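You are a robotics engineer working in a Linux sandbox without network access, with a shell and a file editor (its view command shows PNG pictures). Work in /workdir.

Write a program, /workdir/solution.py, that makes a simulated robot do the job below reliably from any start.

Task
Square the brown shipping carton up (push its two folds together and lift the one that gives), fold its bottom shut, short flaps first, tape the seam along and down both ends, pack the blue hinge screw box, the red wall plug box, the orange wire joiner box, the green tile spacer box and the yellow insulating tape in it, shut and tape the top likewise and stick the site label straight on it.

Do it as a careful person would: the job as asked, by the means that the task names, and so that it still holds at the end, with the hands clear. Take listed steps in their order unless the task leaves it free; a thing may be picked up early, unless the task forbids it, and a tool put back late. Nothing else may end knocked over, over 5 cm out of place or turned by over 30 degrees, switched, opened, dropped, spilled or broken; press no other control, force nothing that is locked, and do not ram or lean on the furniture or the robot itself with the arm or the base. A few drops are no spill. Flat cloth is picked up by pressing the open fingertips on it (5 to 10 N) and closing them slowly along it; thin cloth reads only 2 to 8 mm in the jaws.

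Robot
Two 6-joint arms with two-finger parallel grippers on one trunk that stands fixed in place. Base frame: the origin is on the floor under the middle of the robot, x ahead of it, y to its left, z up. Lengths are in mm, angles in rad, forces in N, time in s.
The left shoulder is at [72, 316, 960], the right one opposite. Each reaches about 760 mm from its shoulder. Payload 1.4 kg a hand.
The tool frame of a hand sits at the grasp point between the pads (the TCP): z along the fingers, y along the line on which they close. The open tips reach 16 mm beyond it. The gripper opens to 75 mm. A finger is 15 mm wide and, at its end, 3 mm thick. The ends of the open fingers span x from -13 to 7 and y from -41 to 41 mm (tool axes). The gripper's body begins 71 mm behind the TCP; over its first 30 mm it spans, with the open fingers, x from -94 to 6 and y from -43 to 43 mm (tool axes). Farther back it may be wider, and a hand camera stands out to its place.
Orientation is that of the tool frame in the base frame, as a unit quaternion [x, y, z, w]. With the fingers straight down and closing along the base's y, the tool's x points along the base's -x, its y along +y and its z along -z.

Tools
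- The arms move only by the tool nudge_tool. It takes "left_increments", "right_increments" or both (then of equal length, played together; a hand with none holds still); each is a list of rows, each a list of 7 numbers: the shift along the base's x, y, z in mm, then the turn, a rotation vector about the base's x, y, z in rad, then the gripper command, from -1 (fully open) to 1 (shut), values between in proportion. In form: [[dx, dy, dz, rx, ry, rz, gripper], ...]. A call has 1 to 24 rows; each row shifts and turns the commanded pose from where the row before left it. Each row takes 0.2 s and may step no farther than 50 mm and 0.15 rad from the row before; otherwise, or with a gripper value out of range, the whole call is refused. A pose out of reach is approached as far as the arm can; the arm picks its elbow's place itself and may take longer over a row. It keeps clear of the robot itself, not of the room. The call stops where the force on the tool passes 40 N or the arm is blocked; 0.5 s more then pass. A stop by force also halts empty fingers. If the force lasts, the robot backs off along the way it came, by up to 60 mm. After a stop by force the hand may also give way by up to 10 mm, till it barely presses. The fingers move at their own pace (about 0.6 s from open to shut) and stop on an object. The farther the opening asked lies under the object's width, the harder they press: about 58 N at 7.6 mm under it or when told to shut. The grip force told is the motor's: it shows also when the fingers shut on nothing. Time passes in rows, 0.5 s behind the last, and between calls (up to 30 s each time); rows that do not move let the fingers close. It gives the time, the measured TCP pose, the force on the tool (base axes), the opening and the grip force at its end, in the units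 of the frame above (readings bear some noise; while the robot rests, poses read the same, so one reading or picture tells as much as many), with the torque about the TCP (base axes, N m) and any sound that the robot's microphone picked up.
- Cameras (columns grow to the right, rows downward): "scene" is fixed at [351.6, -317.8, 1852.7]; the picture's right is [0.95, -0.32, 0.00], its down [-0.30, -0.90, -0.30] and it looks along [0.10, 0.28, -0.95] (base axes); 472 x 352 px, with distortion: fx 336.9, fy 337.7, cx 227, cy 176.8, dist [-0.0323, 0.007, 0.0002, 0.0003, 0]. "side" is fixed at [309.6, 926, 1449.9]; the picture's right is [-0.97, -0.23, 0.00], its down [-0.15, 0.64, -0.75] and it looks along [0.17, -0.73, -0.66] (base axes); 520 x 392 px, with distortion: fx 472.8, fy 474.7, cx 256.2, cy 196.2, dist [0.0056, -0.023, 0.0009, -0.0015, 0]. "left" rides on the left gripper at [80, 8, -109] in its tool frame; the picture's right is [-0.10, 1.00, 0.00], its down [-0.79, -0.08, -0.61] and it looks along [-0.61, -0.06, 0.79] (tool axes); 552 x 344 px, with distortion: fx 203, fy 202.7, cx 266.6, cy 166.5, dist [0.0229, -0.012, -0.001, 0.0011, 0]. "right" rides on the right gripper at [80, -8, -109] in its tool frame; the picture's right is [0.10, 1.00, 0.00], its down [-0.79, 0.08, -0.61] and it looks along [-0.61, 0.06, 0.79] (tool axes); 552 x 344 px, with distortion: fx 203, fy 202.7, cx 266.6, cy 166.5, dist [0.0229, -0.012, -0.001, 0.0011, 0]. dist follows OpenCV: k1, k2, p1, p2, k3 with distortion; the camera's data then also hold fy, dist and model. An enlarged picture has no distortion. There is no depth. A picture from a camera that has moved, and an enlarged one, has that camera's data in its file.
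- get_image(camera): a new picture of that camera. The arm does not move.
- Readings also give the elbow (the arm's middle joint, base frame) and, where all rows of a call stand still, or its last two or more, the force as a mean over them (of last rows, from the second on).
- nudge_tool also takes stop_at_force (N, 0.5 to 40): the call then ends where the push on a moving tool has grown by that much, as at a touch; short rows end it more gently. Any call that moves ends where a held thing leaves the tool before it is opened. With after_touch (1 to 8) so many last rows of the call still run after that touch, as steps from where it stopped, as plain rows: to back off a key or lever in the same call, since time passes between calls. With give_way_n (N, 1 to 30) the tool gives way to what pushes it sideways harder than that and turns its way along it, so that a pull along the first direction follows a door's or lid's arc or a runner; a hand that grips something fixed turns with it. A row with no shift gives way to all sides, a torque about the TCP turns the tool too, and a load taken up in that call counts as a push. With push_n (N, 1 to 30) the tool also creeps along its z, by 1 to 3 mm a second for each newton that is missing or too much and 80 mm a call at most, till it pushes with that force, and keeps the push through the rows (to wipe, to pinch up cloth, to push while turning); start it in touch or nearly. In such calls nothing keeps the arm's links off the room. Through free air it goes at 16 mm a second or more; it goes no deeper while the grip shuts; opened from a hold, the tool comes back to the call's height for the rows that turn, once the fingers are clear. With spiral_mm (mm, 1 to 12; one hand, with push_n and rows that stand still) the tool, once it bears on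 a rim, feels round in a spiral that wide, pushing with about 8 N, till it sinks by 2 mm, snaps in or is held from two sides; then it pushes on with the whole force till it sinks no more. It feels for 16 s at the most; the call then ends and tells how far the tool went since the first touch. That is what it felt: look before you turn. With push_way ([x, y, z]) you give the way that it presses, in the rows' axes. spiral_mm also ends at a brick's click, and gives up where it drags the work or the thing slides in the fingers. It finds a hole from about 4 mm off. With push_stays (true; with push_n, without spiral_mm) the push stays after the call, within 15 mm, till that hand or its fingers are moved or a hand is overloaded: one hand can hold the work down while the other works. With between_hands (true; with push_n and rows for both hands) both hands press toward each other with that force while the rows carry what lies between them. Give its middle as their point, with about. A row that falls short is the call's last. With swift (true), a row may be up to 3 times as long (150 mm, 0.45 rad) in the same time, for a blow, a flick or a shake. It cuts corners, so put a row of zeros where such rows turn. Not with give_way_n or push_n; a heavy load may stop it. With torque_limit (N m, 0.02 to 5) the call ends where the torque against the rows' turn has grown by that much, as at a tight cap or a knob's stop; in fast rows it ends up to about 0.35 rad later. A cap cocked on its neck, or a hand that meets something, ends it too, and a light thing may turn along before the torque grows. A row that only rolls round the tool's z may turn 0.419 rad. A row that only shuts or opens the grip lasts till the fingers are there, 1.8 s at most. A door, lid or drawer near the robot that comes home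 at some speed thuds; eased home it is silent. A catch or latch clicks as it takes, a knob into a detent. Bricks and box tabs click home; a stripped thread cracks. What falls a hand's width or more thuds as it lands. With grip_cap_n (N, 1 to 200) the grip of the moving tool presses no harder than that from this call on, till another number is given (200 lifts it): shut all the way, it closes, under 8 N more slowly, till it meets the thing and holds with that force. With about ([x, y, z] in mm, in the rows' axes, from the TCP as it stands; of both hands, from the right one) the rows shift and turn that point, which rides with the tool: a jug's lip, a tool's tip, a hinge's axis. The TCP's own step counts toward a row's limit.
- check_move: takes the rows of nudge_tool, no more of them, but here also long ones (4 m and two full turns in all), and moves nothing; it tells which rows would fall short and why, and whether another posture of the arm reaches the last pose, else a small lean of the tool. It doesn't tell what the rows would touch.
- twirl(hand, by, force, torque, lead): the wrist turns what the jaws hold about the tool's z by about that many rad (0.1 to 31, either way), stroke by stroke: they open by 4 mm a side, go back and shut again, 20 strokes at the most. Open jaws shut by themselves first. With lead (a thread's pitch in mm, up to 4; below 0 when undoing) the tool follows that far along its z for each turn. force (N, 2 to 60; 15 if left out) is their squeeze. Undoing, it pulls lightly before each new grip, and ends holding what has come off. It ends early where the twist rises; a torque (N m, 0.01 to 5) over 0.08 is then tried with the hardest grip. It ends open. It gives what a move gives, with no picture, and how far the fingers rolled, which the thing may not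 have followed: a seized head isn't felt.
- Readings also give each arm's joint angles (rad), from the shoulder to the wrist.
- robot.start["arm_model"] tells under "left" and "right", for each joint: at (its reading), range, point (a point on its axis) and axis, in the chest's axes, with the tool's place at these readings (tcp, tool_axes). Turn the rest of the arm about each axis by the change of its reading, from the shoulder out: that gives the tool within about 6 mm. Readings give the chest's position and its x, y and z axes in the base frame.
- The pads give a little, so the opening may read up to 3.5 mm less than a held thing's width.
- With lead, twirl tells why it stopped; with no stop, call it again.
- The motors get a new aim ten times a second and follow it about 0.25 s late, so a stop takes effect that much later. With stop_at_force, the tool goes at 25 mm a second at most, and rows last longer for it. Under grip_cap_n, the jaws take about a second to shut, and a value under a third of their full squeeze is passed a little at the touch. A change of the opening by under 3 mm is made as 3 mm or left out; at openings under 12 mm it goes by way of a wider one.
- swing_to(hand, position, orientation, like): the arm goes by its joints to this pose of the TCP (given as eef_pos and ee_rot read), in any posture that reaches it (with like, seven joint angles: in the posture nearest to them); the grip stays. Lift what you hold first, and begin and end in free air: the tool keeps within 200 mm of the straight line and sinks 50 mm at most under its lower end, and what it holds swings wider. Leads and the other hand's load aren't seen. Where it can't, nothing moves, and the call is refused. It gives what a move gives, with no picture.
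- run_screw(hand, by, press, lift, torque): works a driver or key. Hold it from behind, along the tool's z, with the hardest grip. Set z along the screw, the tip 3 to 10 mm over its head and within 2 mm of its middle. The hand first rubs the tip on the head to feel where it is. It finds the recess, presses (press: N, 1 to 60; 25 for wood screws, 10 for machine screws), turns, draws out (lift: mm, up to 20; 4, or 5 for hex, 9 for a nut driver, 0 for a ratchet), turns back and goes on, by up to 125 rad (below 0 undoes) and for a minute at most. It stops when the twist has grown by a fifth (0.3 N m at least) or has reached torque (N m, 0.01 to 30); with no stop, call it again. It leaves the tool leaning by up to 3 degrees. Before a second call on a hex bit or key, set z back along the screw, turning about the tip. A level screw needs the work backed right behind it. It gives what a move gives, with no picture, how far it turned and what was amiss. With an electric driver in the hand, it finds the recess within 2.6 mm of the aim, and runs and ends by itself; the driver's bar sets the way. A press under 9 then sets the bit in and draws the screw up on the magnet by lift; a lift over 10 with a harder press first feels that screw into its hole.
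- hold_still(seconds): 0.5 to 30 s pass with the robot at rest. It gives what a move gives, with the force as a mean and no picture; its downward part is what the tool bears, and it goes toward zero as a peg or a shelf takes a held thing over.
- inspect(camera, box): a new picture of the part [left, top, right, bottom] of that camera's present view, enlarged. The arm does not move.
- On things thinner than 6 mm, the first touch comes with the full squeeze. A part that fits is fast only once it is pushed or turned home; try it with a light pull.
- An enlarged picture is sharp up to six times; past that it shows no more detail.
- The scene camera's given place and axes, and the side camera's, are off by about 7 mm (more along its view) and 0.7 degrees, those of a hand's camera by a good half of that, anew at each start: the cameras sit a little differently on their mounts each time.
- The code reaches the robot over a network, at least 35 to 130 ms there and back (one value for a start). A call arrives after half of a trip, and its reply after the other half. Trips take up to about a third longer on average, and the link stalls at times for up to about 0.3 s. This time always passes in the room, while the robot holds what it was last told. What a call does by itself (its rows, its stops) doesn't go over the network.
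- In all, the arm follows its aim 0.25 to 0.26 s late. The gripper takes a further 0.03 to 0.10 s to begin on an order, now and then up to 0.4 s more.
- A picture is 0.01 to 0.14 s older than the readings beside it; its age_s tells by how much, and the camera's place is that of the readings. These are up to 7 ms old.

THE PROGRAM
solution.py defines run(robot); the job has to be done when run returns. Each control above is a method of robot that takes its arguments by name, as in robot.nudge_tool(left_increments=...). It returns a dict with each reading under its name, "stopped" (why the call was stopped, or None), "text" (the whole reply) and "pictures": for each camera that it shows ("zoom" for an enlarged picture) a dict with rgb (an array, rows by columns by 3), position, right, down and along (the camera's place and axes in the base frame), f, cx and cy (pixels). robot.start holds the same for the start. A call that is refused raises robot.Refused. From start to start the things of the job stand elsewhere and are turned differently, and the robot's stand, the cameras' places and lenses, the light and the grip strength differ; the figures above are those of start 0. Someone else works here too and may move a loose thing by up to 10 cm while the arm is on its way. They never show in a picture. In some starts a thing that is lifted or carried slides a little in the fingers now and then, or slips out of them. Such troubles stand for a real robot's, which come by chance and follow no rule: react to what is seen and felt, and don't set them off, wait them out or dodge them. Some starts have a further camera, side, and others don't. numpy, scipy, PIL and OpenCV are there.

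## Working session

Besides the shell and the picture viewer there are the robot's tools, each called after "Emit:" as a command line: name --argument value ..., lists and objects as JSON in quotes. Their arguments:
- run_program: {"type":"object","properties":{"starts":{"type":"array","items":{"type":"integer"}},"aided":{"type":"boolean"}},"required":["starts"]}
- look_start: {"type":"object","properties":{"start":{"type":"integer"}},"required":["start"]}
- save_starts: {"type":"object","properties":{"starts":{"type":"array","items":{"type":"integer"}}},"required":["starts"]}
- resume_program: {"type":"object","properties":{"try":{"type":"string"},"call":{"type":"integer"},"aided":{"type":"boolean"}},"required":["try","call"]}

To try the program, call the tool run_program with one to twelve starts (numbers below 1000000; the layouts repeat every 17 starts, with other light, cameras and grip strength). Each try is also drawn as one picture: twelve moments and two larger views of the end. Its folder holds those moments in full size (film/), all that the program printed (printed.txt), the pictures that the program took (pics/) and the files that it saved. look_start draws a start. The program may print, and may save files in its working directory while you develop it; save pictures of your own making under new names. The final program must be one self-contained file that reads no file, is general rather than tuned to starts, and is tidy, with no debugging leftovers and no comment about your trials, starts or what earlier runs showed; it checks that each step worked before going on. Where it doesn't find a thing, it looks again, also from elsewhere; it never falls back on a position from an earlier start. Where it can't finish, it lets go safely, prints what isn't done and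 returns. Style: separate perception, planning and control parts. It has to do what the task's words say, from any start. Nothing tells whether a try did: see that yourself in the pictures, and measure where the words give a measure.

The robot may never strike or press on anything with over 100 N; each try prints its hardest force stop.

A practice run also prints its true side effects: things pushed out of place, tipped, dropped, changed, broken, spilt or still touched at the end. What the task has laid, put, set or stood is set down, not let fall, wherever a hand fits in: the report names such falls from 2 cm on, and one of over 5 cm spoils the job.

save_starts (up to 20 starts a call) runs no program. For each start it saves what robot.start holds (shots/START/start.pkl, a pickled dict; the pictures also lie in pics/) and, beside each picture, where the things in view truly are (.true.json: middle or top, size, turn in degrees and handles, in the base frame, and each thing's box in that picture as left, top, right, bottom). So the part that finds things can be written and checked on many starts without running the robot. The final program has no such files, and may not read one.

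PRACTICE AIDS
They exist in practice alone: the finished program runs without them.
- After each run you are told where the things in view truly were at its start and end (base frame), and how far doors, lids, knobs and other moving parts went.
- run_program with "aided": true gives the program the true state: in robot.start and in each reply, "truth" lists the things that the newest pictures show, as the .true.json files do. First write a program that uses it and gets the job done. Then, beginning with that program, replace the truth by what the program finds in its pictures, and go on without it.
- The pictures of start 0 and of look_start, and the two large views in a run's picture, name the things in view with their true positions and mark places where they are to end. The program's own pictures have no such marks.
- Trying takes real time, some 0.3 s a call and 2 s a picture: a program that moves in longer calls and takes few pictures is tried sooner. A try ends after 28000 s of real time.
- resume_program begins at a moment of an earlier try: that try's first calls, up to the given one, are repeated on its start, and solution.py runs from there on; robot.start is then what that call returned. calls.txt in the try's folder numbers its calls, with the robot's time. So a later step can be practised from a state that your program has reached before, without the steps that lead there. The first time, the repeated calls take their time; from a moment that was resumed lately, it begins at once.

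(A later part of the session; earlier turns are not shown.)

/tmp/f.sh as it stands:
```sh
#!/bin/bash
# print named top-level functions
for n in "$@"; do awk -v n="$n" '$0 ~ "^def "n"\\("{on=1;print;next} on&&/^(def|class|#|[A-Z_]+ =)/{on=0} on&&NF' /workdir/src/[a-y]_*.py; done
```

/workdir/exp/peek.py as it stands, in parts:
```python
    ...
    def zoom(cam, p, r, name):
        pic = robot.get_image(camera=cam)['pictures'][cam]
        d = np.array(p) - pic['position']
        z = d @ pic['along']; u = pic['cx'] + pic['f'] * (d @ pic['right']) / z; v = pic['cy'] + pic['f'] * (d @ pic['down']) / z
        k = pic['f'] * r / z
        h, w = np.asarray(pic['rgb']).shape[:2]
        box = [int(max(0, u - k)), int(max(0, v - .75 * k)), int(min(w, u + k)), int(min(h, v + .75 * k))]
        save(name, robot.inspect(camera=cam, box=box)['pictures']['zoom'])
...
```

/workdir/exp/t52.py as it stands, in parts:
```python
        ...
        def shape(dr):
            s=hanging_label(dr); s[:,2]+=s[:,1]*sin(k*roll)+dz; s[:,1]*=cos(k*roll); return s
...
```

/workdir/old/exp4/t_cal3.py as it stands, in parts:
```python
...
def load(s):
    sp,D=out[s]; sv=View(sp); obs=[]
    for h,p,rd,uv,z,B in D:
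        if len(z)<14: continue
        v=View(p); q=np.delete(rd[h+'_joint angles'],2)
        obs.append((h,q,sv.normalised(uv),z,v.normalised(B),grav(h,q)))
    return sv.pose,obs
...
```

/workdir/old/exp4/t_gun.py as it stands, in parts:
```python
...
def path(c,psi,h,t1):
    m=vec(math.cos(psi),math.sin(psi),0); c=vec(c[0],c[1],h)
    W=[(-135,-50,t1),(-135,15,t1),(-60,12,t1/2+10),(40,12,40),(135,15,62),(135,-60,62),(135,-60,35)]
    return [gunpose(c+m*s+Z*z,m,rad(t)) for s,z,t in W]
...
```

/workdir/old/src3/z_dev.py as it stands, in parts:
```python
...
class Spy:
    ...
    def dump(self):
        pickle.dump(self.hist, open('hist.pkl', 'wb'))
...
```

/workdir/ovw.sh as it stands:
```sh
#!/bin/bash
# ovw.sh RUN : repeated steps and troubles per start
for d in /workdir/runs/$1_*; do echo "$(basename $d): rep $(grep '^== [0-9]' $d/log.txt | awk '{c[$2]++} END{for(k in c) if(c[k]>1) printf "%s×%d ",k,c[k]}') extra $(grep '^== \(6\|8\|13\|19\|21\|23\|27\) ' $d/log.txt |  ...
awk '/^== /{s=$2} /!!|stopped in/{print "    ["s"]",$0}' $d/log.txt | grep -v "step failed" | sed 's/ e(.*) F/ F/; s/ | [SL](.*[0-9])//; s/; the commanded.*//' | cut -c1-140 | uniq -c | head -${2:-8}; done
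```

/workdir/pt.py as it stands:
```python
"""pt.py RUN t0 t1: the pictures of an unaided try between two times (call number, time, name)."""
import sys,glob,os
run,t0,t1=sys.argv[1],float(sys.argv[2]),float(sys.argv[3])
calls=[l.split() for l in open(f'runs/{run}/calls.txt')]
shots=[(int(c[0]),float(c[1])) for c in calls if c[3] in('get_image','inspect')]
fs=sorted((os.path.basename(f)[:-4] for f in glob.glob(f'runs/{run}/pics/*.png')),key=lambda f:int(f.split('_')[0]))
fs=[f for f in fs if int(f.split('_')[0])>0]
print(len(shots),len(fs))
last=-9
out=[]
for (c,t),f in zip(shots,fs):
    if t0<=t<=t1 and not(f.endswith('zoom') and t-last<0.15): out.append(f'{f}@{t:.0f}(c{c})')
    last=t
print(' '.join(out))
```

```bash
cd /workdir && grep -n "\.wait(" src/[a-y]*.py; sed -n '/def recover/,/^    def /p' src/n_work.py; sed -n '/    def see/,/^    def /p' src/n_work.py; python3 pt.py 117_start161 0 1200
```

```text
src/n_work.py:93:        arms.wait(1.5)
src/p_steps.py:108:    w.arms.wait(4)
    def recover(self):
        """Forgets what has slipped from the fingers, lets go of what is not carried, and stands back."""
        arms = self.arms
        arms.wait(1.5)
        arms.load = {hand: load if arms.width(hand) > 10 else None for hand, load in arms.load.items()}
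        for hand in HANDS:
            with contextlib.suppress(Trouble):
                if joint_margin(arms.joints(hand)) < 0:
                    arms.unlock(hand)
                else:
                    arms.go(hand, arms.read(hand), loose=True)
        arms.grip({hand: min(75, arms.width(hand) + 15) for hand in HANDS if not arms.load[hand] and arms.width(hand) > 1})
        for hand in sorted(HANDS, key=lambda hand: -arms.read(hand).p[2]):
            with contextlib.suppress(Trouble):
                if self.space(hand).clearance(arms.joints(hand)) < 12:
                    arms.go(hand, self.space(hand).way_out(arms.read(hand)), step=15, loose=True)
        self.stand_back()

    def carry_out(self, step):
    def see(self, hand, points, normal=Z):
        """An enlarged picture of points on a face: by the scene camera if it has them in plain sight, else by the hand."""
        eye = self.eyes.scene.p
        if unit(eye - points[0]) @ normal > 0.6 and in_sight(eye, points + 3 * normal, self.room.boxes(), self.eyes.hidden()).all():
            return self.eyes.picture('scene', np.vstack([points + 15, points - 15]))
        return self.look(hand, points, normal)

    def sweep(self, hand, *known):
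83 83
006_scene@7(c5) 016_left@13(c14) 019_left@17(c17) 023_left@19(c20) 026_left@23(c23) 030_left@27(c26) 033_left@29(c29) 039_left@36(c34) 045_right@45(c39) 049_right@49(c42) 052_right@51(c45) 056_right@55(c48) 059_right@59(c51) 063_right@61(c54) 069_right@68(c59) 108_zoom@114(c92) 127_zoom@141(c108) 151_zoom@170(c129) 174_zoom@196(c150) 193_zoom@223(c167) 210_zoom@248(c182) 255_zoom@306(c223) 260_right@311(c228) 289_zoom@336(c255) 292_zoom@337(c258) 321_zoom@381(c285) 324_zoom@382(c288) 357_zoom@425(c319) 377_right@444(c338) 382_zoom@452(c343) 383_zoom@452(c344) 386_zoom@457(c347) 391_zoom@462(c351) 396_zoom@470(c356) 420_zoom@501(c379) 446_zoom@530(c404) 451_left@536(c409) 475_zoom@568(c432) 476_zoom@568(c433) 482_left@573(c438) 508_zoom@606(c463) 509_zoom@607(c464) 514_left@612(c469) 537_zoom@634(c492) 542_left@637(c497) 546_left@641(c500) 567_zoom@672(c521) 568_zoom@672(c522) 574_left@677(c527) 595_zoom@707(c548) 596_zoom@707(c549) 602_left@714(c554) 625_zoom@745(c577) 626_zoom@745(c578) 644_zoom@775(c595) 660_zoom@801(c610) 702_zoom@859(c651) 707_right@864(c656) 735_zoom@890(c683) 738_zoom@891(c686) 766_zoom@932(c713) 769_zoom@933(c716) 801_zoom@973(c747) 820_right@992(c766) 825_zoom@1000(c771) 826_zoom@1000(c772) 829_zoom@1005(c775) 833_zoom@1009(c779) 838_zoom@1016(c784) 839_zoom@1017(c785) 842_right@1022(c788) 868_zoom@1050(c813) 900_zoom@1090(c844) 901_zoom@1090(c845) 906_right@1094(c850)
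```

```bash
cd /workdir && rm -f v/a.png v/b.png && python3 - <<'E'
import glob,cv2,numpy as np,os,json
rows=[]
for d in sorted(glob.glob('runs/117_start*')):
    fs=sorted(glob.glob(d+'/pics/*zoom.png'),key=lambda f:int(os.path.basename(f).split('_')[0]))
    sel=[]
    for f in fs:
        j=json.load(open(f[:-4]+'.json'))
        if j['position'][2]<1250 and abs(j['position'][1]+10)>150 and j['along'][1]*np.sign(j['position'][1])<-0.35 and abs(j['position'][0]-440)<200:
            sel.append((f,'L' if j['position'][1]>0 else 'R'))
    print(d[-3:],[os.path.basename(f)[:-9]+s for f,s in sel])
    rows.append((d,sel))
import pickle; pickle.dump(rows,open('/tmp/rows.pkl','wb'))
E
```

```text
161 ['386R', '391L', '829R', '833L']
162 ['400R', '404L', '849R', '853L']
163 ['398R', '402L', '824R', '828L']
164 ['433R', '437L', '834R', '838L']
165 ['436R', '440L', '979R', '984L']
166 ['398R', '402L', '879R', '883L']
167 ['416R', '420L', '823R', '827L']
168 ['401R', '405L', '800R', '804L']
169 ['411R', '415L', '934R', '938L']
170 ['524R', '528L', '1026R', '1030L']
171 ['382R', '387L', '843R', '847L']
172 ['431R', '435L', '906R', '910L']
```

```bash
cd /workdir && python3 - <<'E'
import pickle,cv2,numpy as np,os
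rows=pickle.load(open('/tmp/rows.pkl','rb')); ims=[]
for d,sel in rows:
    for (f,s),t in zip(sel,('bottom','bottom','top','top')):
        im=cv2.imread(f); W,H=190,130; k=min(W/im.shape[1],H/im.shape[0]); im=cv2.resize(im,None,fx=k,fy=k,interpolation=cv2.INTER_AREA)
        g=min(2.5,230/np.percentile(im,99.5)); im=(255*np.clip(im*g/255,0,1)**0.8).astype(np.uint8)
        o=np.zeros((H,W+3,3),np.uint8); o[:im.shape[0],:im.shape[1]]=im[:H,:W]; cv2.putText(o,d[-3:]+' '+t+' '+s,(2,11),0,0.4,(255,0,0),1); ims.append(o)
cv2.imwrite('v/a.png',np.vstack([np.hstack(ims[i:i+8]) for i in range(0,48,8)]))
E
```

```text
(no output)
```

View /workdir/v/a.png

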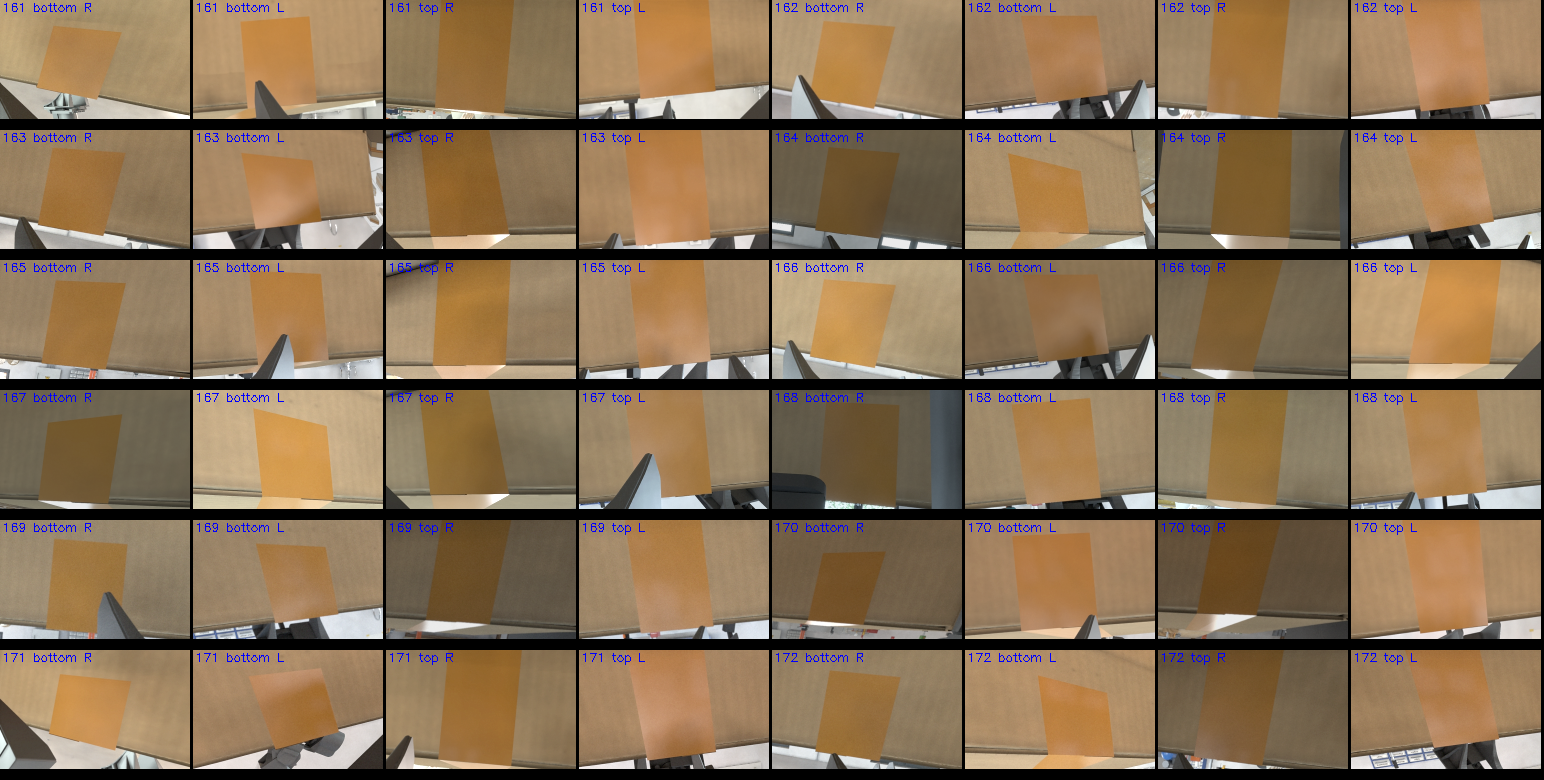

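```bash
cd /workdir && sed -n 95,112p src/p_steps.py; for x in "162 739.6" "164 216.2" "165 794.1" "166 715" "169 667" "170 118.4" "170 166.3" "170 244" "170 852.7" "171 579.2" "172 654.2"; do set -- $x; echo "$1 @$2: $(python3 pt.py 117_start$1 $(python3 -c "print($2-35,$2+25)") | tail -1)"; done
```

```text
def raise_wall(w, carton, start):
    """Raises the right wall well past square, so that it stays."""
    def arc(*angles):
        return [raising_wall(carton, angle, vec(0, 2, 1) if angle < 100 else Y) for angle in angles if angle > start]

    w.expect(*(carton.but(shear=shear) for shear in (0, -25, -50)))
    if start < 25:
        w.arms.go('right', arc(8, 15, 25, 40), step=12)
        if not opening_up(w, carton):
            w.arms.go('right', [raising_wall(carton, angle).moved(-10 * Y) for angle in (25, 15)], step=12)
            raise Trouble('the carton does not open')
    w.arms.go('right', arc(55, 70, 90, 105, 120, 130, 140), step=12)
    w.arms.wait(4)
    w.arms.go('right', [raising_wall(carton, angle) for angle in (125, 110, 90, 75)], step=15)


def square_up(w):
162 @739.6: 573_zoom@717(c526) 574_zoom@718(c527) 579_left@723(c532) 598_zoom@746(c550) 603_scene@750(c555) 614_zoom@755(c566) 619_left@762(c571) 622_left@764(c574)
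164 @216.2: 165_zoom@185(c142) 188_zoom@204(c163) 206_zoom@232(c179)
165 @794.1: 608_zoom@771(c561) 613_left@775(c566) 616_left@778(c569) 635_zoom@800(c587) 640_scene@805(c592) 641_zoom@805(c593) 646_zoom@806(c598) 651_zoom@811(c603) 656_left@816(c608)
166 @715: 571_zoom@697(c524) 572_zoom@698(c525) 577_left@704(c530) 594_zoom@724(c546) 599_left@729(c551) 602_left@733(c554)
169 @667: 532_zoom@649(c486) 533_zoom@650(c487) 539_left@655(c492) 555_zoom@672(c508) 556_zoom@672(c509) 557_zoom@672(c510) 562_scene@677(c515) 573_zoom@682(c526) 578_left@686(c531) 581_left@690(c534)
170 @118.4: 110_zoom@114(c94) 126_zoom@130(c108)
170 @166.3: 157_zoom@161(c135) 158_zoom@161(c136) 159_zoom@162(c137) 174_zoom@178(c151)
170 @244: 221_zoom@232(c193) 237_zoom@258(c207)
170 @852.7: 695_zoom@832(c644) 696_zoom@832(c645) 701_left@838(c650) 720_zoom@859(c668) 725_scene@864(c673) 736_zoom@868(c684) 741_left@875(c689)
171 @579.2: 469_zoom@563(c426) 470_zoom@563(c427) 476_left@568(c432) 492_zoom@585(c448) 497_left@590(c453) 501_left@594(c456)
172 @654.2: 516_zoom@638(c471) 517_zoom@638(c472) 522_left@644(c477) 538_zoom@660(c493) 543_scene@665(c498) 554_zoom@670(c509) 559_left@676(c514) 562_left@679(c517)
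```

```bash
cd /workdir && rm -f v/a.png && python3 - <<'E'
import cv2,numpy as np
S=[(162,'574_zoom'),(162,'603_scene'),(162,'614_zoom'),(162,'619_left'),
(165,'608_zoom'),(165,'616_left'),(165,'640_scene'),(165,'651_zoom'),
(166,'572_zoom'),(166,'577_left'),(166,'594_zoom'),(166,'599_left'),
(169,'533_zoom'),(169,'539_left'),(169,'562_scene'),(169,'578_left'),
(170,'696_zoom'),(170,'701_left'),(170,'725_scene'),(170,'741_left'),
(171,'470_zoom'),(171,'476_left'),(171,'492_zoom'),(171,'497_left'),
(172,'517_zoom'),(172,'522_left'),(172,'543_scene'),(172,'559_left')]
ims=[]
for s,f in S:
    im=cv2.imread(f'runs/117_start{s}/pics/{f}.png'); W,H=300,215; k=min(W/im.shape[1],H/im.shape[0]); im=cv2.resize(im,None,fx=k,fy=k,interpolation=cv2.INTER_AREA)
    g=min(2.0,230/np.percentile(im,99.5)); im=(255*np.clip(im*g/255,0,1)**0.8).astype(np.uint8)
    o=np.zeros((H,W,3),np.uint8); o[:im.shape[0],:im.shape[1]]=im[:H,:W]; cv2.putText(o,f'{s} {f}',(2,12),0,0.45,(0,255,255),1); ims.append(o)
cv2.imwrite('v/a.png',np.vstack([np.hstack(ims[i:i+4]) for i in range(0,len(ims),4)]))
E
```

```text
(no output)
```

View /workdir/v/a.png

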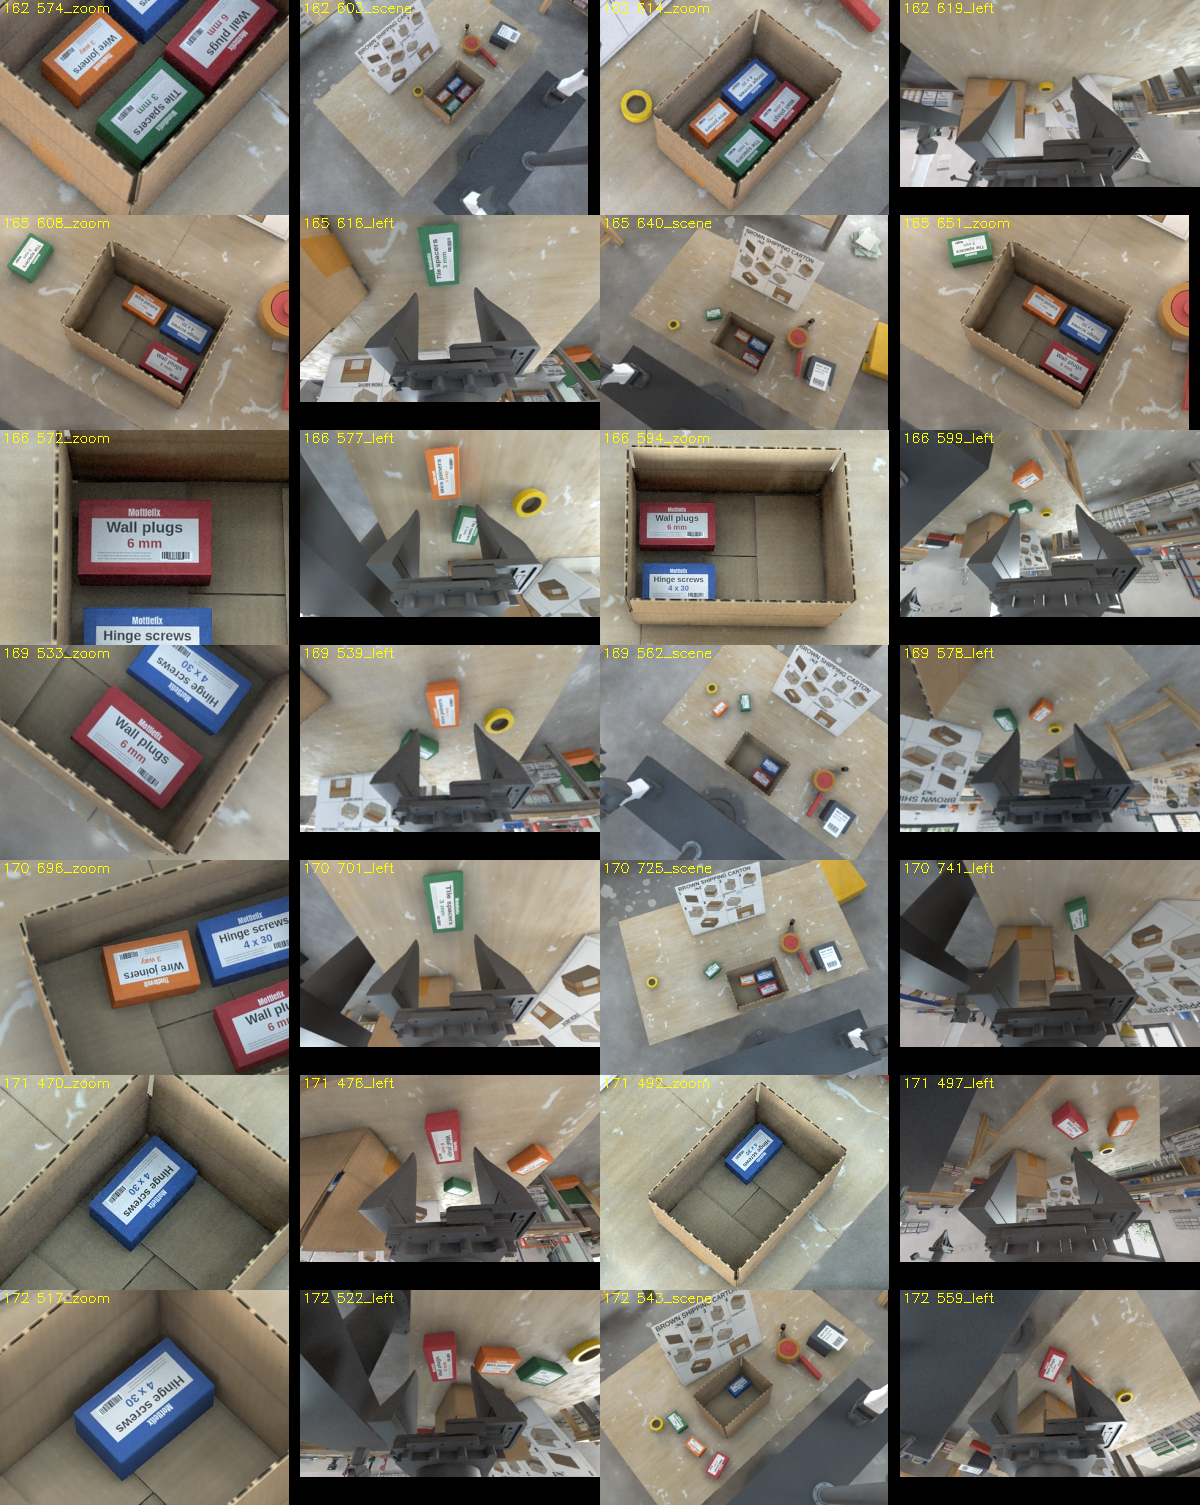

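```bash
cd /workdir && for d in runs/114_start* runs/106_start*; do echo -n "$(basename $d): $(awk '$4=="hold_still"{printf "%d ",$2}' $d/calls.txt)| "; done; echo; ./ovw.sh 113 3 | cut -c1-150; ./ovw.sh 115 3 | cut -c1-150; /tmp/f.sh pack pick_up; diff <(cat bak/src_114/[a-y]*.py) <(cat src/[a-y]*.py) | grep -c '^[<>]'
```

```text
114_start149: 152 1188 | 114_start150: 146 1097 | 114_start151: 152 1168 | 114_start152: 146 1152 | 114_start153: 131 1176 | 114_start154: 125 888 1177 | 114_start155: 143 567 1140 | 114_start156: 150 1150 | 114_start157: 145 1147 | 114_start158: 153 590 787 802 1269 | 114_start159: 137 204 745 1258 | 114_start160: 145 672 773 1173 | 106_start124: 155 600 626 645 673 773 928 1345 | 106_start125: 154 463 1216 | 106_start126: 169 1149 | 106_start127: 128 1140 | 106_start128: 147 652 727 823 929 987 1039 1107 1167 1176 | 106_start129: 145 395 447 468 497 527 550 584 603 634 660 703 737 764 793 847 883 914 949 980 1010 1037 1068 1105 1132 1301 | 106_start130: 150 352 420 1219 | 106_start131: 163 752 846 874 950 1025 1105 1184 1288 1297 | 106_start132: 149 447 1160 | 106_start133: 146 681 1119 | 106_start134: 150 354 391 718 1242 | 106_start135: 161 1216 | 
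113_start228: rep 1×2 17×3  extra  0 thud
      1     [17] #552 set_down:8 L(507 174 962) F(4 -0 2) w26.6 stopped in row 9 (left hand): the held thing left the tool
113_start229: rep 16×2  extra  0 thud
113_start230: rep  extra  0 thud
113_start231: rep 15×2  extra  0 thud
113_start232: rep  extra  0 thud
113_start233: rep 17×2  extra  0 thud
113_start234: rep 10×2 14×2 15×2  extra  1 thud
      1     [10] #303 tape_left_half:9 R(548 -398 1146) F(0 -1 -0) w0.0 heard: thud stopped in row 7 (right hand): the held thing left the tool
113_start235: rep  extra 8  0 thud
113_start236: rep  extra  0 thud
113_start237: rep 16×2 17×2  extra  0 thud
113_start238: rep 16×2 19×2 25×2  extra 6 19 19  0 thud
      1     [17]    !! carton seen wrongly
      1     [18]    !! carton seen wrongly
      2     [19]    !! carton seen wrongly
113_start239: rep 15×2 17×2  extra 6  0 thud
      1     [15] #459 set_down:8 L(361 249 822) F(-1 -0 1) w5.6 stopped in row 1 (left hand): the held thing left the tool
      1     [17] #558 set_down:9 L(476 299 819) F(1 0 1) w27.2 stopped in row 4 (left hand): the held thing left the tool
115_start243: rep 14×5 15×2 25×2  extra  0 thud
      1     [14] #422 pick_up:10 L(281 332 810) F(-1 0 -1) w36.4 stopped in row 5 (left hand): the held thing left the tool
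      1     [14] #463 pick_up:10 L(290 348 815) F(2 1 -1) w43.1 stopped in row 5 (left hand): the held thing left the tool
      1     [14]    !! TROUBLE at set_down:11 the blue hinge screw box has slipped from the fingers
115_start244: rep  extra  0 thud
115_start245: rep 1×2 17×2  extra  0 thud
115_start249: rep  extra  0 thud
115_start251: rep 1×3 9×4  extra  0 thud
      1     [1]    !! TROUBLE at slide_flat_carton:5 the right hand does not reach there
      1     [1]    !! carton seen wrongly
      1     [2]    !! carton seen wrongly
115_start252: rep  extra  0 thud
115_start256: rep 16×3 17×2  extra  0 thud
      1     [16] #475 pick_up:10 L(511 426 815) F(-4 -1 -0) w28.2 stopped in row 6 (left hand): the held thing left the tool
115_start260: rep 16×2  extra 19  0 thud
115_start261: rep  extra  0 thud
115_start268: rep 14×2 15×3  extra  0 thud
      1     [15] #509 pick_up:10 L(426 396 817) F(2 1 -1) w37.3 stopped in row 5 (left hand): the held thing left the tool
def pack(w, goods):
    """Sets a thing into the carton. What is still in the hand is first laid on the table, to be taken anew; a carton that is astray
    is brought back, and a neighbour that seems to be in the way is moved off."""
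    carton, load = w.carton(), w.arms.load['left']
    if load:
        set_down(w, load.goods, clearing(w.room, load.goods))
    if norm(SITE - carton[:2]) > 50 or abs(carton.yaw) > 12:
        w.try_out(PLACING)
    if len(w.failed_picks) in (3, 5) and neighbours(w.room, goods):
        move_goods(w, neighbours(w.room, goods)[0], plan_moving_aside)
    move_goods(w, goods, plan_packing)
def pick_up(w, goods, plan):
    arms, (_, width, height) = w.arms, goods.size
    arms.go('left', plan.pick.backed(35), step=15)
    arms.go_on('left', [plan.pick], step=12)
    require(norm(arms.read('left').p - plan.pick.p) < 10, 'the fingers do not get round the %s' % goods.name)
    arms.grip({'left': 0}, cap=14, rows=5)
    require(height - 6 < arms.width('left') < width + 7, 'the %s is not between the fingers' % goods.name)
    held, taken = plan.grip.inv(), w.room.goods.pop(goods)
    hanging = plan.pick.inv() * taken if on_end(taken) else held
    arms.load['left'] = Load(held, placed(goods_balls(goods), hanging), hanging.p, 1.0, goods)
    arms.go('left', [plan.pick.moved(8 * Z), plan.pick.backed(50).moved(8 * Z)], step=15)
47
```

```bash
cd /workdir && for x in "166 530 541" "169 492 503" "171 432 443" "172 477 488" "162 532 545" "165 569 582" "170 650 663"; do set -- $x; echo "$1: $(sed -n "$2,$3p" runs/117_start$1/calls.txt | grep -v check_move | awk '{printf "%s:%s@%s ",$1,substr($4,1,5),$2}')"; done
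```

```text
166: 530:get_i@703.8 532:nudge@705.4 534:nudge@706.9 536:nudge@712.9 537:hold_@715.0 539:nudge@715.9 541:nudge@716.8 
169: 492:get_i@655.1 494:nudge@656.6 496:nudge@658.0 498:nudge@661.4 500:nudge@664.9 501:hold_@667.0 503:nudge@667.8 
171: 432:get_i@567.8 434:nudge@569.6 436:nudge@571.0 438:nudge@577.2 439:hold_@579.2 441:nudge@580.0 443:nudge@580.9 
172: 477:get_i@644.0 479:nudge@645.5 481:nudge@646.8 483:nudge@650.0 485:nudge@652.1 486:hold_@654.2 488:nudge@655.0 
162: 532:get_i@722.8 534:nudge@724.0 536:nudge@725.4 538:nudge@728.4 540:nudge@730.2 542:nudge@737.6 543:hold_@739.6 545:nudge@740.7 
165: 569:get_i@778.5 571:nudge@780.0 573:nudge@781.5 575:nudge@784.6 577:nudge@786.4 579:nudge@792.0 580:hold_@794.1 582:nudge@795.1 
170: 650:get_i@838.1 652:nudge@839.4 654:nudge@840.9 656:nudge@843.9 658:nudge@845.5 660:nudge@850.6 661:hold_@852.7 663:nudge@853.5 
```

```bash
cd /workdir && cmp solution.py bak/solution_117.py && cat > solution.py <<'E'
def run(robot):
    s = robot.start
    print({k: s.get(k) for k in ('stopped', 'left_eef_pos', 'left_grip_width', 'left_grip_force', 'left_wrist_force')})
    print([l for l in s['text'].split('\n') if 'heard' in l or 'stop' in l])
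    r = robot.get_image(camera='left')
    print([(t['name'][:12], t['centre'], t['yaw'], t['tilt']) for t in r['truth'] if 'carton' not in t['name']])
E
sed -n '/    def grip/,/^    def /p' src/m_arms.py
```

```text
    def grip(self, openings, cap=None, rows=1):
        """Opens or shuts the fingers to these openings in mm; `cap` limits their squeeze from now on."""
        if cap or any(self.opening[hand] != opening for hand, opening in openings.items()):
            self.opening.update(openings)
            self.play({hand: [self.sent[hand]] * rows for hand in openings}, loose=True, **({'grip_cap_n': cap} if cap else {}))
```

Emit:
resume_program --try "117_start166" --call 536 --aided true

```text
start 166: the program ran to its end; ended at 713 s after 1 calls; force stops 0; side effects: none; picture: runs/118_start166/film.png
truly, at the start (base frame, mm): brown shipping carton middle [370.0, 0.0, 742.0], turned -90.0 degrees; blue hinge screw box middle [246.0, 322.0, 759.0], turned -175.0 degrees; brown shipping carton inside top [325.0, 0.0, 828.0], turned -90.0 degrees; red wall plug box middle [274.0, 216.0, 760.0], turned -159.0 degrees; orange wire joiner box middle [346.0, 375.0, 758.0], turned 93.0 degrees; green tile spacer box middle [393.0, 260.0, 757.0], turned -102.0 degrees; yellow insulating tape middle [517.0, 308.0, 749.0], turned -164.0 degrees; site label middle [290.0, -515.0, 815.0], turned -90.0 degrees; brown shipping carton front bottom flap middle [276.0, 0.0, 742.0], turned to 0.0 degrees (shut 90.0, open 0.0); brown shipping carton left bottom flap middle [280.0, 35.0, 749.0], turned to 0.0 degrees (shut 90.0, open 0.0); brown shipping carton back bottom flap middle [276.0, -170.0, 752.0], turned to 0.0 degrees (shut 90.0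, open 0.0); brown shipping carton left wall middle [370.0, 35.0, 749.0], turned to 2.0 degrees (shut 90.0, open 0.0); brown shipping carton back wall middle [370.0, -170.0, 752.0], turned to 178.0 degrees (shut 90.0, open 0.0); brown shipping carton right bottom flap middle [280.0, -205.0, 745.0], turned to -0.0 degrees (shut 90.0, open 0.0); brown shipping carton right wall middle [370.0, -205.0, 745.0], turned to 2.0 degrees (shut 90.0, open 0.0); brown shipping carton front top flap middle [464.0, 0.0, 742.0], turned to 0.0 degrees (shut 90.0, open 0.0)
truly, at the end (base frame, mm): brown shipping carton middle [519.0, -7.0, 792.0], turned -90.0 degrees; blue hinge screw box middle [476.0, -73.0, 766.0], turned 91.0 degrees; brown shipping carton inside top [432.0, -7.0, 748.0], turned -90.0 degrees; red wall plug box middle [400.0, -76.0, 767.0], turned 91.0 degrees; orange wire joiner box middle [281.0, 404.0, 758.0], turned 90.0 degrees; green tile spacer box middle [393.0, 260.0, 757.0], turned -102.0 degrees; yellow insulating tape middle [517.0, 308.0, 749.0], turned -164.0 degrees; site label middle [290.0, -515.0, 815.0], turned -90.0 degrees; brown shipping carton left wall middle [432.0, 113.0, 792.0], turned to 88.7 degrees (shut 90.0, open 0.0); brown shipping carton left top flap middle [432.0, 113.0, 882.0], turned to -0.0 degrees (shut 90.0, open 0.0); brown shipping carton left bottom flap middle [433.0, 70.0, 745.0], turned to 89.8 degrees (shut 90.0, open 0.0); label feeder middle [316.0, -515.0, 777.0], turned -90.0 degrees; brown shipping carton back wall middle [345.0, -10.0, 792.0], turned to 91.3 degrees (shut 90.0, open 0.0); brown shipping carton back bottom flap middle [388.0, -10.0, 742.0], turned to 90.0 degrees (shut 90.0, open 0.0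); red tape gun middle [395.0, -376.0, 769.0], turned 3.0 degrees; brown shipping carton back top flap middle [346.0, -10.0, 886.0], turned to 1.0 degrees (shut 90.0, open 0.0)
truly, parts that move: brown shipping carton front bottom flap turns from 90 (shut) to 0 (open) degrees: 0 at the start, -0.1 to 90.3 on the way, 90 at the end; brown shipping carton left bottom flap turns from 90 (shut) to 0 (open) degrees: 0 at the start, -0.4 to 117.7 on the way, 89.8 at the end; brown shipping carton back bottom flap turns from 90 (shut) to 0 (open) degrees: 0 at the start, -13.2 to 90.3 on the way, 90 at the end; brown shipping carton left wall turns from 90 (shut) to 0 (open) degrees: 2 at the start, 2 to 90.2 on the way, 88.7 at the end; brown shipping carton back wall turns from 90 (shut) to 0 (open) degrees: 178 at the start, 45 to 178 on the way, 91.3 at the end; brown shipping carton right bottom flap turns from 90 (shut) to 0 (open) degrees: -0 at the start, -0.6 to 121.7 on the way, 89.7 at the end; brown shipping carton right wall turns from 90 (shut) to 0 (open) degrees: 2 at the start, 2 to 135 on the way, 88.7 at the end; brown shipping carton front top flap turns from 90 (shut) to 0 (open) degrees: 0 at the start, -10.1 to 2.8 on the way, 0.5 at the end
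{'stopped': None, 'left_eef_pos': [347.4, 347.2, 768.5], 'left_grip_width': 0.0, 'left_grip_force': 0.1, 'left_wrist_force': [0.7, 0.1, -0.7]}
[]
[('blue hinge s', [476.0, -73.0, 766.0], 91.0, 0), ('red wall plu', [400.0, -76.0, 767.0], 91.0, 0), ('orange wire ', [281.0, 404.0, 758.0], 90.0, 0), ('green tile s', [393.0, 260.0, 757.0], -102.0, 0), ('yellow insul', [517.0, 308.0, 749.0], -164.0, 0), ('site label', [290.0, -515.0, 815.0], -90.0, 0), ('label feeder', [316.0, -515.0, 777.0], -90.0, 0), ('red tape gun', [395.0, -376.0, 769.0], 3.0, 0)]
```

Emit:
resume_program --try "117_start171" --call 438 --aided true

```text
start 171: the program ran to its end; ended at 577 s after 1 calls; force stops 0; side effects: none; picture: runs/119_start171/film.png
truly, at the start (base frame, mm): brown shipping carton middle [470.0, 50.0, 742.0], turned -90.0 degrees; blue hinge screw box middle [350.0, 421.0, 759.0], turned -91.0 degrees; brown shipping carton inside top [425.0, 50.0, 828.0], turned -90.0 degrees; red wall plug box middle [390.0, 245.0, 760.0], turned -2.0 degrees; orange wire joiner box middle [492.0, 441.0, 758.0], turned -33.0 degrees; green tile spacer box middle [606.0, 247.0, 757.0], turned 48.0 degrees; yellow insulating tape middle [635.0, 362.0, 749.0], turned -11.0 degrees; site label middle [390.0, -465.0, 815.0], turned -90.0 degrees; brown shipping carton back bottom flap middle [376.0, -120.0, 752.0], turned to 0.0 degrees (shut 90.0, open 0.0); brown shipping carton right bottom flap middle [380.0, -155.0, 745.0], turned to -0.0 degrees (shut 90.0, open 0.0); brown shipping carton front bottom flap middle [376.0, 50.0, 742.0], turned to 0.0 degrees (shut 90.0, open 0.0); brown shipping carton left bottom flap middle [380.0, 85.0, 749.0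], turned to 0.0 degrees (shut 90.0, open 0.0); brown shipping carton back wall middle [470.0, -120.0, 752.0], turned to 178.0 degrees (shut 90.0, open 0.0); brown shipping carton right wall middle [470.0, -155.0, 745.0], turned to 2.0 degrees (shut 90.0, open 0.0); brown shipping carton left wall middle [470.0, 85.0, 749.0], turned to 2.0 degrees (shut 90.0, open 0.0); brown shipping carton back top flap middle [564.0, -120.0, 752.0], turned to 0.0 degrees (shut 90.0, open 0.0)
truly, at the end (base frame, mm): brown shipping carton middle [524.0, -7.0, 792.0], turned -90.0 degrees; blue hinge screw box middle [481.0, -77.0, 766.0], turned 90.0 degrees; brown shipping carton inside top [437.0, -8.0, 748.0], turned -90.0 degrees; red wall plug box middle [380.0, 342.0, 760.0], turned 2.0 degrees; orange wire joiner box middle [492.0, 441.0, 758.0], turned -33.0 degrees; green tile spacer box middle [607.0, 259.0, 757.0], turned 47.0 degrees; yellow insulating tape middle [635.0, 362.0, 749.0], turned -11.0 degrees; site label middle [390.0, -465.0, 815.0], turned -90.0 degrees; brown shipping carton left wall middle [436.0, 111.0, 792.0], turned to 87.8 degrees (shut 90.0, open 0.0); brown shipping carton left top flap middle [436.0, 110.0, 882.0], turned to 1.2 degrees (shut 90.0, open 0.0); brown shipping carton left bottom flap middle [438.0, 68.0, 746.0], turned to 89.9 degrees (shut 90.0, open 0.0); brown shipping carton back wall middle [350.0, -14.0, 792.0], turned to 92.2 degrees (shut 90.0, open 0.0); brown shipping carton back bottom flap middle [393.0, -14.0, 742.0], turned to 90.1 degrees (shut 90.0, open 0.0); brown shipping carton front bottom flap middle [481.0, -8.0, 742.0], turned to 90.1 degrees (shut 90.0, open 0.0); brown shipping carton back top flap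 middle [351.0, -14.0, 886.0], turned to 0.9 degrees (shut 90.0, open 0.0); label feeder middle [416.0, -465.0, 777.0], turned -90.0 degrees
truly, parts that move: brown shipping carton back bottom flap turns from 90 (shut) to 0 (open) degrees: 0 at the start, -12.3 to 90.3 on the way, 90.1 at the end; brown shipping carton right bottom flap turns from 90 (shut) to 0 (open) degrees: -0 at the start, -0 to 120.7 on the way, 89.9 at the end; brown shipping carton front bottom flap turns from 90 (shut) to 0 (open) degrees: 0 at the start, -0.1 to 90.3 on the way, 90.1 at the end; brown shipping carton left bottom flap turns from 90 (shut) to 0 (open) degrees: 0 at the start, 0 to 121.3 on the way, 89.9 at the end; brown shipping carton back wall turns from 90 (shut) to 0 (open) degrees: 178 at the start, 45 to 178 on the way, 92.2 at the end; brown shipping carton right wall turns from 90 (shut) to 0 (open) degrees: 2 at the start, 2 to 135 on the way, 87.8 at the end; brown shipping carton left wall turns from 90 (shut) to 0 (open) degrees: 2 at the start, 2 to 90.3 on the way, 87.8 at the end; brown shipping carton back top flap turns from 90 (shut) to 0 (open) degrees: 0 at the start, -2.6 to 1 on the way, 0.9 at the end
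{'stopped': None, 'left_eef_pos': [361.8, 246.4, 771.5], 'left_grip_width': 0.0, 'left_grip_force': 25.0, 'left_wrist_force': [-0.2, -0.4, 0.0]}
[]
[('blue hinge s', [481.0, -77.0, 766.0], 90.0, 0), ('red wall plu', [380.0, 342.0, 760.0], 2.0, 0), ('orange wire ', [492.0, 441.0, 758.0], -33.0, 0), ('green tile s', [607.0, 259.0, 757.0], 47.0, 0), ('yellow insul', [635.0, 362.0, 749.0], -11.0, 0), ('site label', [390.0, -465.0, 815.0], -90.0, 0), ('label feeder', [416.0, -465.0, 777.0], -90.0, 0)]
```

```bash
cd /workdir && cp solution.py /tmp/probe.py && cp bak/solution_117.py solution.py && tail -n 5 runs/11[89]*/printed.txt
```

```text
==> runs/118_start166/printed.txt <==
{'stopped': None, 'left_eef_pos': [347.4, 347.2, 768.5], 'left_grip_width': 0.0, 'left_grip_force': 0.1, 'left_wrist_force': [0.7, 0.1, -0.7]}
[]
[('blue hinge s', [476.0, -73.0, 766.0], 91.0, 0), ('red wall plu', [400.0, -76.0, 767.0], 91.0, 0), ('orange wire ', [281.0, 404.0, 758.0], 90.0, 0), ('green tile s', [393.0, 260.0, 757.0], -102.0, 0), ('yellow insul', [517.0, 308.0, 749.0], -164.0, 0), ('site label', [290.0, -515.0, 815.0], -90.0, 0), ('label feeder', [316.0, -515.0, 777.0], -90.0, 0), ('red tape gun', [395.0, -376.0, 769.0], 3.0, 0)]

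==> runs/119_start171/printed.txt <==
{'stopped': None, 'left_eef_pos': [361.8, 246.4, 771.5], 'left_grip_width': 0.0, 'left_grip_force': 25.0, 'left_wrist_force': [-0.2, -0.4, 0.0]}
[]
[('blue hinge s', [481.0, -77.0, 766.0], 90.0, 0), ('red wall plu', [380.0, 342.0, 760.0], 2.0, 0), ('orange wire ', [492.0, 441.0, 758.0], -33.0, 0), ('green tile s', [607.0, 259.0, 757.0], 47.0, 0), ('yellow insul', [635.0, 362.0, 749.0], -11.0, 0), ('site label', [390.0, -465.0, 815.0], -90.0, 0), ('label feeder', [416.0, -465.0, 777.0], -90.0, 0)]
```

```bash
cd /workdir && rm -f v/a.png && python3 - <<'E'
import cv2,numpy as np
S=[(164,'165_zoom'),(164,'188_zoom'),(164,'206_zoom'),(170,'110_zoom'),(170,'126_zoom'),(170,'159_zoom'),(170,'221_zoom'),(170,'237_zoom')]
ims=[]
for s,f in S:
    im=cv2.imread(f'runs/117_start{s}/pics/{f}.png'); W,H=330,240; k=min(W/im.shape[1],H/im.shape[0]); im=cv2.resize(im,None,fx=k,fy=k,interpolation=cv2.INTER_AREA)
    g=min(2.0,230/np.percentile(im,99.5)); im=(255*np.clip(im*g/255,0,1)**0.8).astype(np.uint8)
    o=np.zeros((H,W,3),np.uint8); o[:im.shape[0],:im.shape[1]]=im[:H,:W]; cv2.putText(o,f'{s} {f}',(2,12),0,0.45,(0,255,255),1); ims.append(o)
cv2.imwrite('v/a.png',np.vstack([np.hstack(ims[i:i+4]) for i in range(0,len(ims),4)]))
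E
for x in "164 163 175" "170 94 104" "170 193 203"; do set -- $x; echo "$1: $(sed -n "$2,$3p" runs/117_start$1/calls.txt | awk '{printf "%s:%s@%s ",$1,substr($4,1,5),$2}')"; done; cp /tmp/probe.py solution.py
```

```text
164: 163:inspe@204.2 164:check@204.7 165:nudge@210.2 166:check@210.3 167:nudge@211.5 168:hold_@216.2 169:check@216.3 170:nudge@219.5 171:check@219.6 172:nudge@221.3 173:check@221.4 174:nudge@224.3 175:check@225.1 
170: 94:inspe@113.7 95:check@114.2 96:nudge@116.4 97:hold_@118.4 98:check@118.5 99:nudge@119.4 100:check@119.5 101:nudge@120.2 102:check@120.5 103:nudge@121.9 104:check@122.0 
170: 193:inspe@232.5 194:check@233.0 195:nudge@238.4 196:check@238.4 197:nudge@239.4 198:hold_@244.0 199:check@244.0 200:nudge@247.2 201:check@247.2 202:nudge@248.6 203:check@248.7 
```

View /workdir/v/a.png

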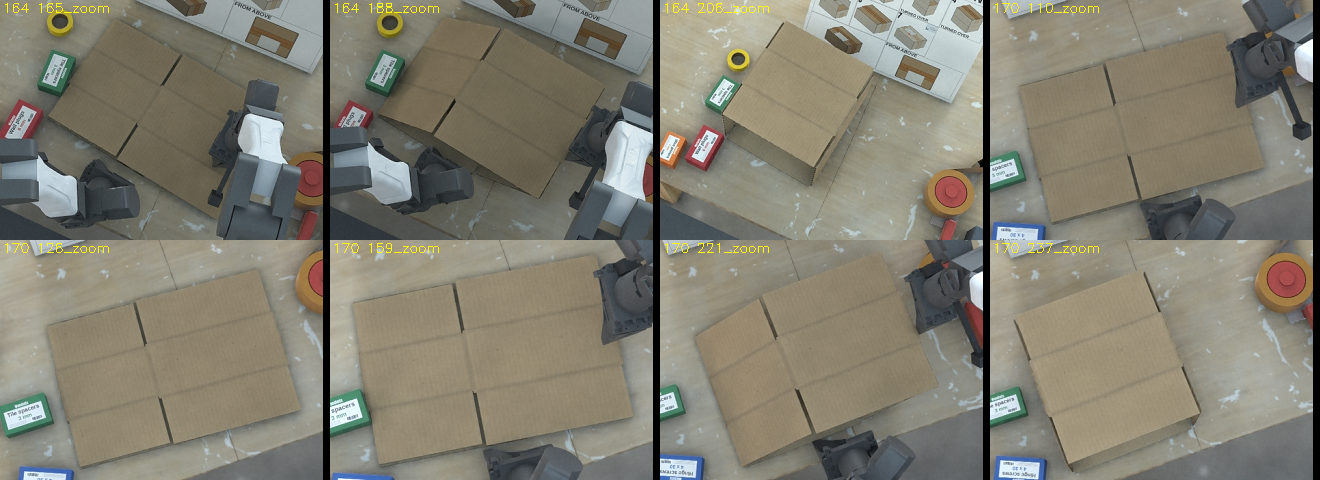

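Emit:
resume_program --try "117_start169" --call 500 --aided true

```text
start 169: the program ran to its end; ended at 665 s after 1 calls; force stops 0; side effects: orange wire joiner box was let fall 4 cm into its place; picture: runs/120_start169/film.png
truly, at the start (base frame, mm): brown shipping carton middle [520.0, 50.0, 742.0], turned -90.0 degrees; blue hinge screw box middle [462.0, 410.0, 759.0], turned 132.0 degrees; brown shipping carton inside top [475.0, 50.0, 828.0], turned -90.0 degrees; red wall plug box middle [440.0, 245.0, 760.0], turned -2.0 degrees; orange wire joiner box middle [567.0, 318.0, 758.0], turned 176.0 degrees; green tile spacer box middle [672.0, 232.0, 757.0], turned 41.0 degrees; yellow insulating tape middle [634.0, 423.0, 749.0], turned -103.0 degrees; site label middle [440.0, -465.0, 815.0], turned -90.0 degrees; brown shipping carton back bottom flap middle [426.0, -120.0, 752.0], turned to 0.0 degrees (shut 90.0, open 0.0); brown shipping carton front bottom flap middle [426.0, 50.0, 742.0], turned to 0.0 degrees (shut 90.0, open 0.0); brown shipping carton right bottom flap middle [430.0, -155.0, 745.0], turned to -0.0 degrees (shut 90.0, open 0.0); brown shipping carton left bottom flap middle [430.0, 85.0, 749.0], turned to 0.0 degrees (shut 90.0, open 0.0); brown shipping carton back wall middle [520.0, -120.0, 752.0], turned to 178.0 degrees (shut 90.0, open 0.0); brown shipping carton left wall middle [520.0, 85.0, 749.0], turned to 2.0 degrees (shut 90.0, open 0.0); brown shipping carton back top flap middle [614.0, -120.0, 752.0], turned to 0.0 degrees (shut 90.0, open 0.0); brown shipping carton front top flap middle [614.0, 50.0, 742.0], turned to 0.0 degrees (shut 90.0, open 0.0)
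truly, at the end (base frame, mm): brown shipping carton middle [520.0, -4.0, 792.0], turned -91.0 degrees; blue hinge screw box middle [476.0, -67.0, 766.0], turned 89.0 degrees; brown shipping carton inside top [433.0, -2.0, 748.0], turned -91.0 degrees; red wall plug box middle [402.0, -65.0, 767.0], turned -93.0 degrees; orange wire joiner box middle [567.0, 318.0, 758.0], turned 172.0 degrees; green tile spacer box middle [672.0, 232.0, 757.0], turned 41.0 degrees; yellow insulating tape middle [634.0, 423.0, 749.0], turned -103.0 degrees; site label middle [440.0, -465.0, 815.0], turned -90.0 degrees; brown shipping carton left wall middle [435.0, 116.0, 792.0], turned to 87.8 degrees (shut 90.0, open 0.0); brown shipping carton left top flap middle [435.0, 116.0, 882.0], turned to -0.0 degrees (shut 90.0, open 0.0); brown shipping carton left bottom flap middle [436.0, 73.0, 746.0], turned to 89.9 degrees (shut 90.0, open 0.0); brown shipping carton front top flap middle [519.0, -3.0, 886.0], turned to 1.5 degrees (shut 90.0, open 0.0); brown shipping carton front bottom flap middle [477.0, -3.0, 742.0], turned to 90.2 degrees (shut 90.0, open 0.0); label feeder middle [466.0, -465.0, 777.0], turned -90.0 degrees; brown shipping carton back bottom flap middle [390.0, -8.0, 742.0], turned to 90.2 degrees (shut 90.0, open 0.0); brown shipping carton back wall middle [347.0, -8.0, 792.0], turned to 92.2 degrees (shut 90.0, open 0.0)
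truly, parts that move: brown shipping carton back bottom flap turns from 90 (shut) to 0 (open) degrees: 0 at the start, -13.3 to 90.3 on the way, 90.2 at the end; brown shipping carton front bottom flap turns from 90 (shut) to 0 (open) degrees: 0 at the start, -0.1 to 90.3 on the way, 90.2 at the end; brown shipping carton right bottom flap turns from 90 (shut) to 0 (open) degrees: -0 at the start, -0 to 121.7 on the way, 89.9 at the end; brown shipping carton left bottom flap turns from 90 (shut) to 0 (open) degrees: 0 at the start, -0.3 to 114.1 on the way, 89.9 at the end; brown shipping carton back wall turns from 90 (shut) to 0 (open) degrees: 178 at the start, 45 to 178 on the way, 92.2 at the end; brown shipping carton left wall turns from 90 (shut) to 0 (open) degrees: 2 at the start, 2 to 135 on the way, 87.8 at the end; brown shipping carton back top flap turns from 90 (shut) to 0 (open) degrees: 0 at the start, -1.8 to 1.5 on the way, 1 at the end; brown shipping carton front top flap turns from 90 (shut) to 0 (open) degrees: 0 at the start, -9.5 to 3.4 on the way, 1.5 at the end
{'stopped': 'stopped in row 6 (left hand): the held thing left the tool; the commanded pose is now the measured one', 'left_eef_pos': [565.3, 316.5, 829.4], 'left_grip_width': 16.8, 'left_grip_force': 0.0, 'left_wrist_force': [-2.2, 0.8, -0.5]}
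['stopped in row 6 (left hand): the held thing left the tool; the commanded pose is now the measured one']
[('blue hinge s', [476.0, -67.0, 766.0], 89.0, 0), ('red wall plu', [402.0, -65.0, 767.0], -93.0, 0), ('orange wire ', [567.0, 318.0, 758.0], 172.0, 0), ('green tile s', [672.0, 232.0, 757.0], 41.0, 0), ('yellow insul', [634.0, 423.0, 749.0], -103.0, 0), ('site label', [440.0, -465.0, 815.0], -90.0, 0), ('label feeder', [466.0, -465.0, 777.0], -90.0, 0)]
```

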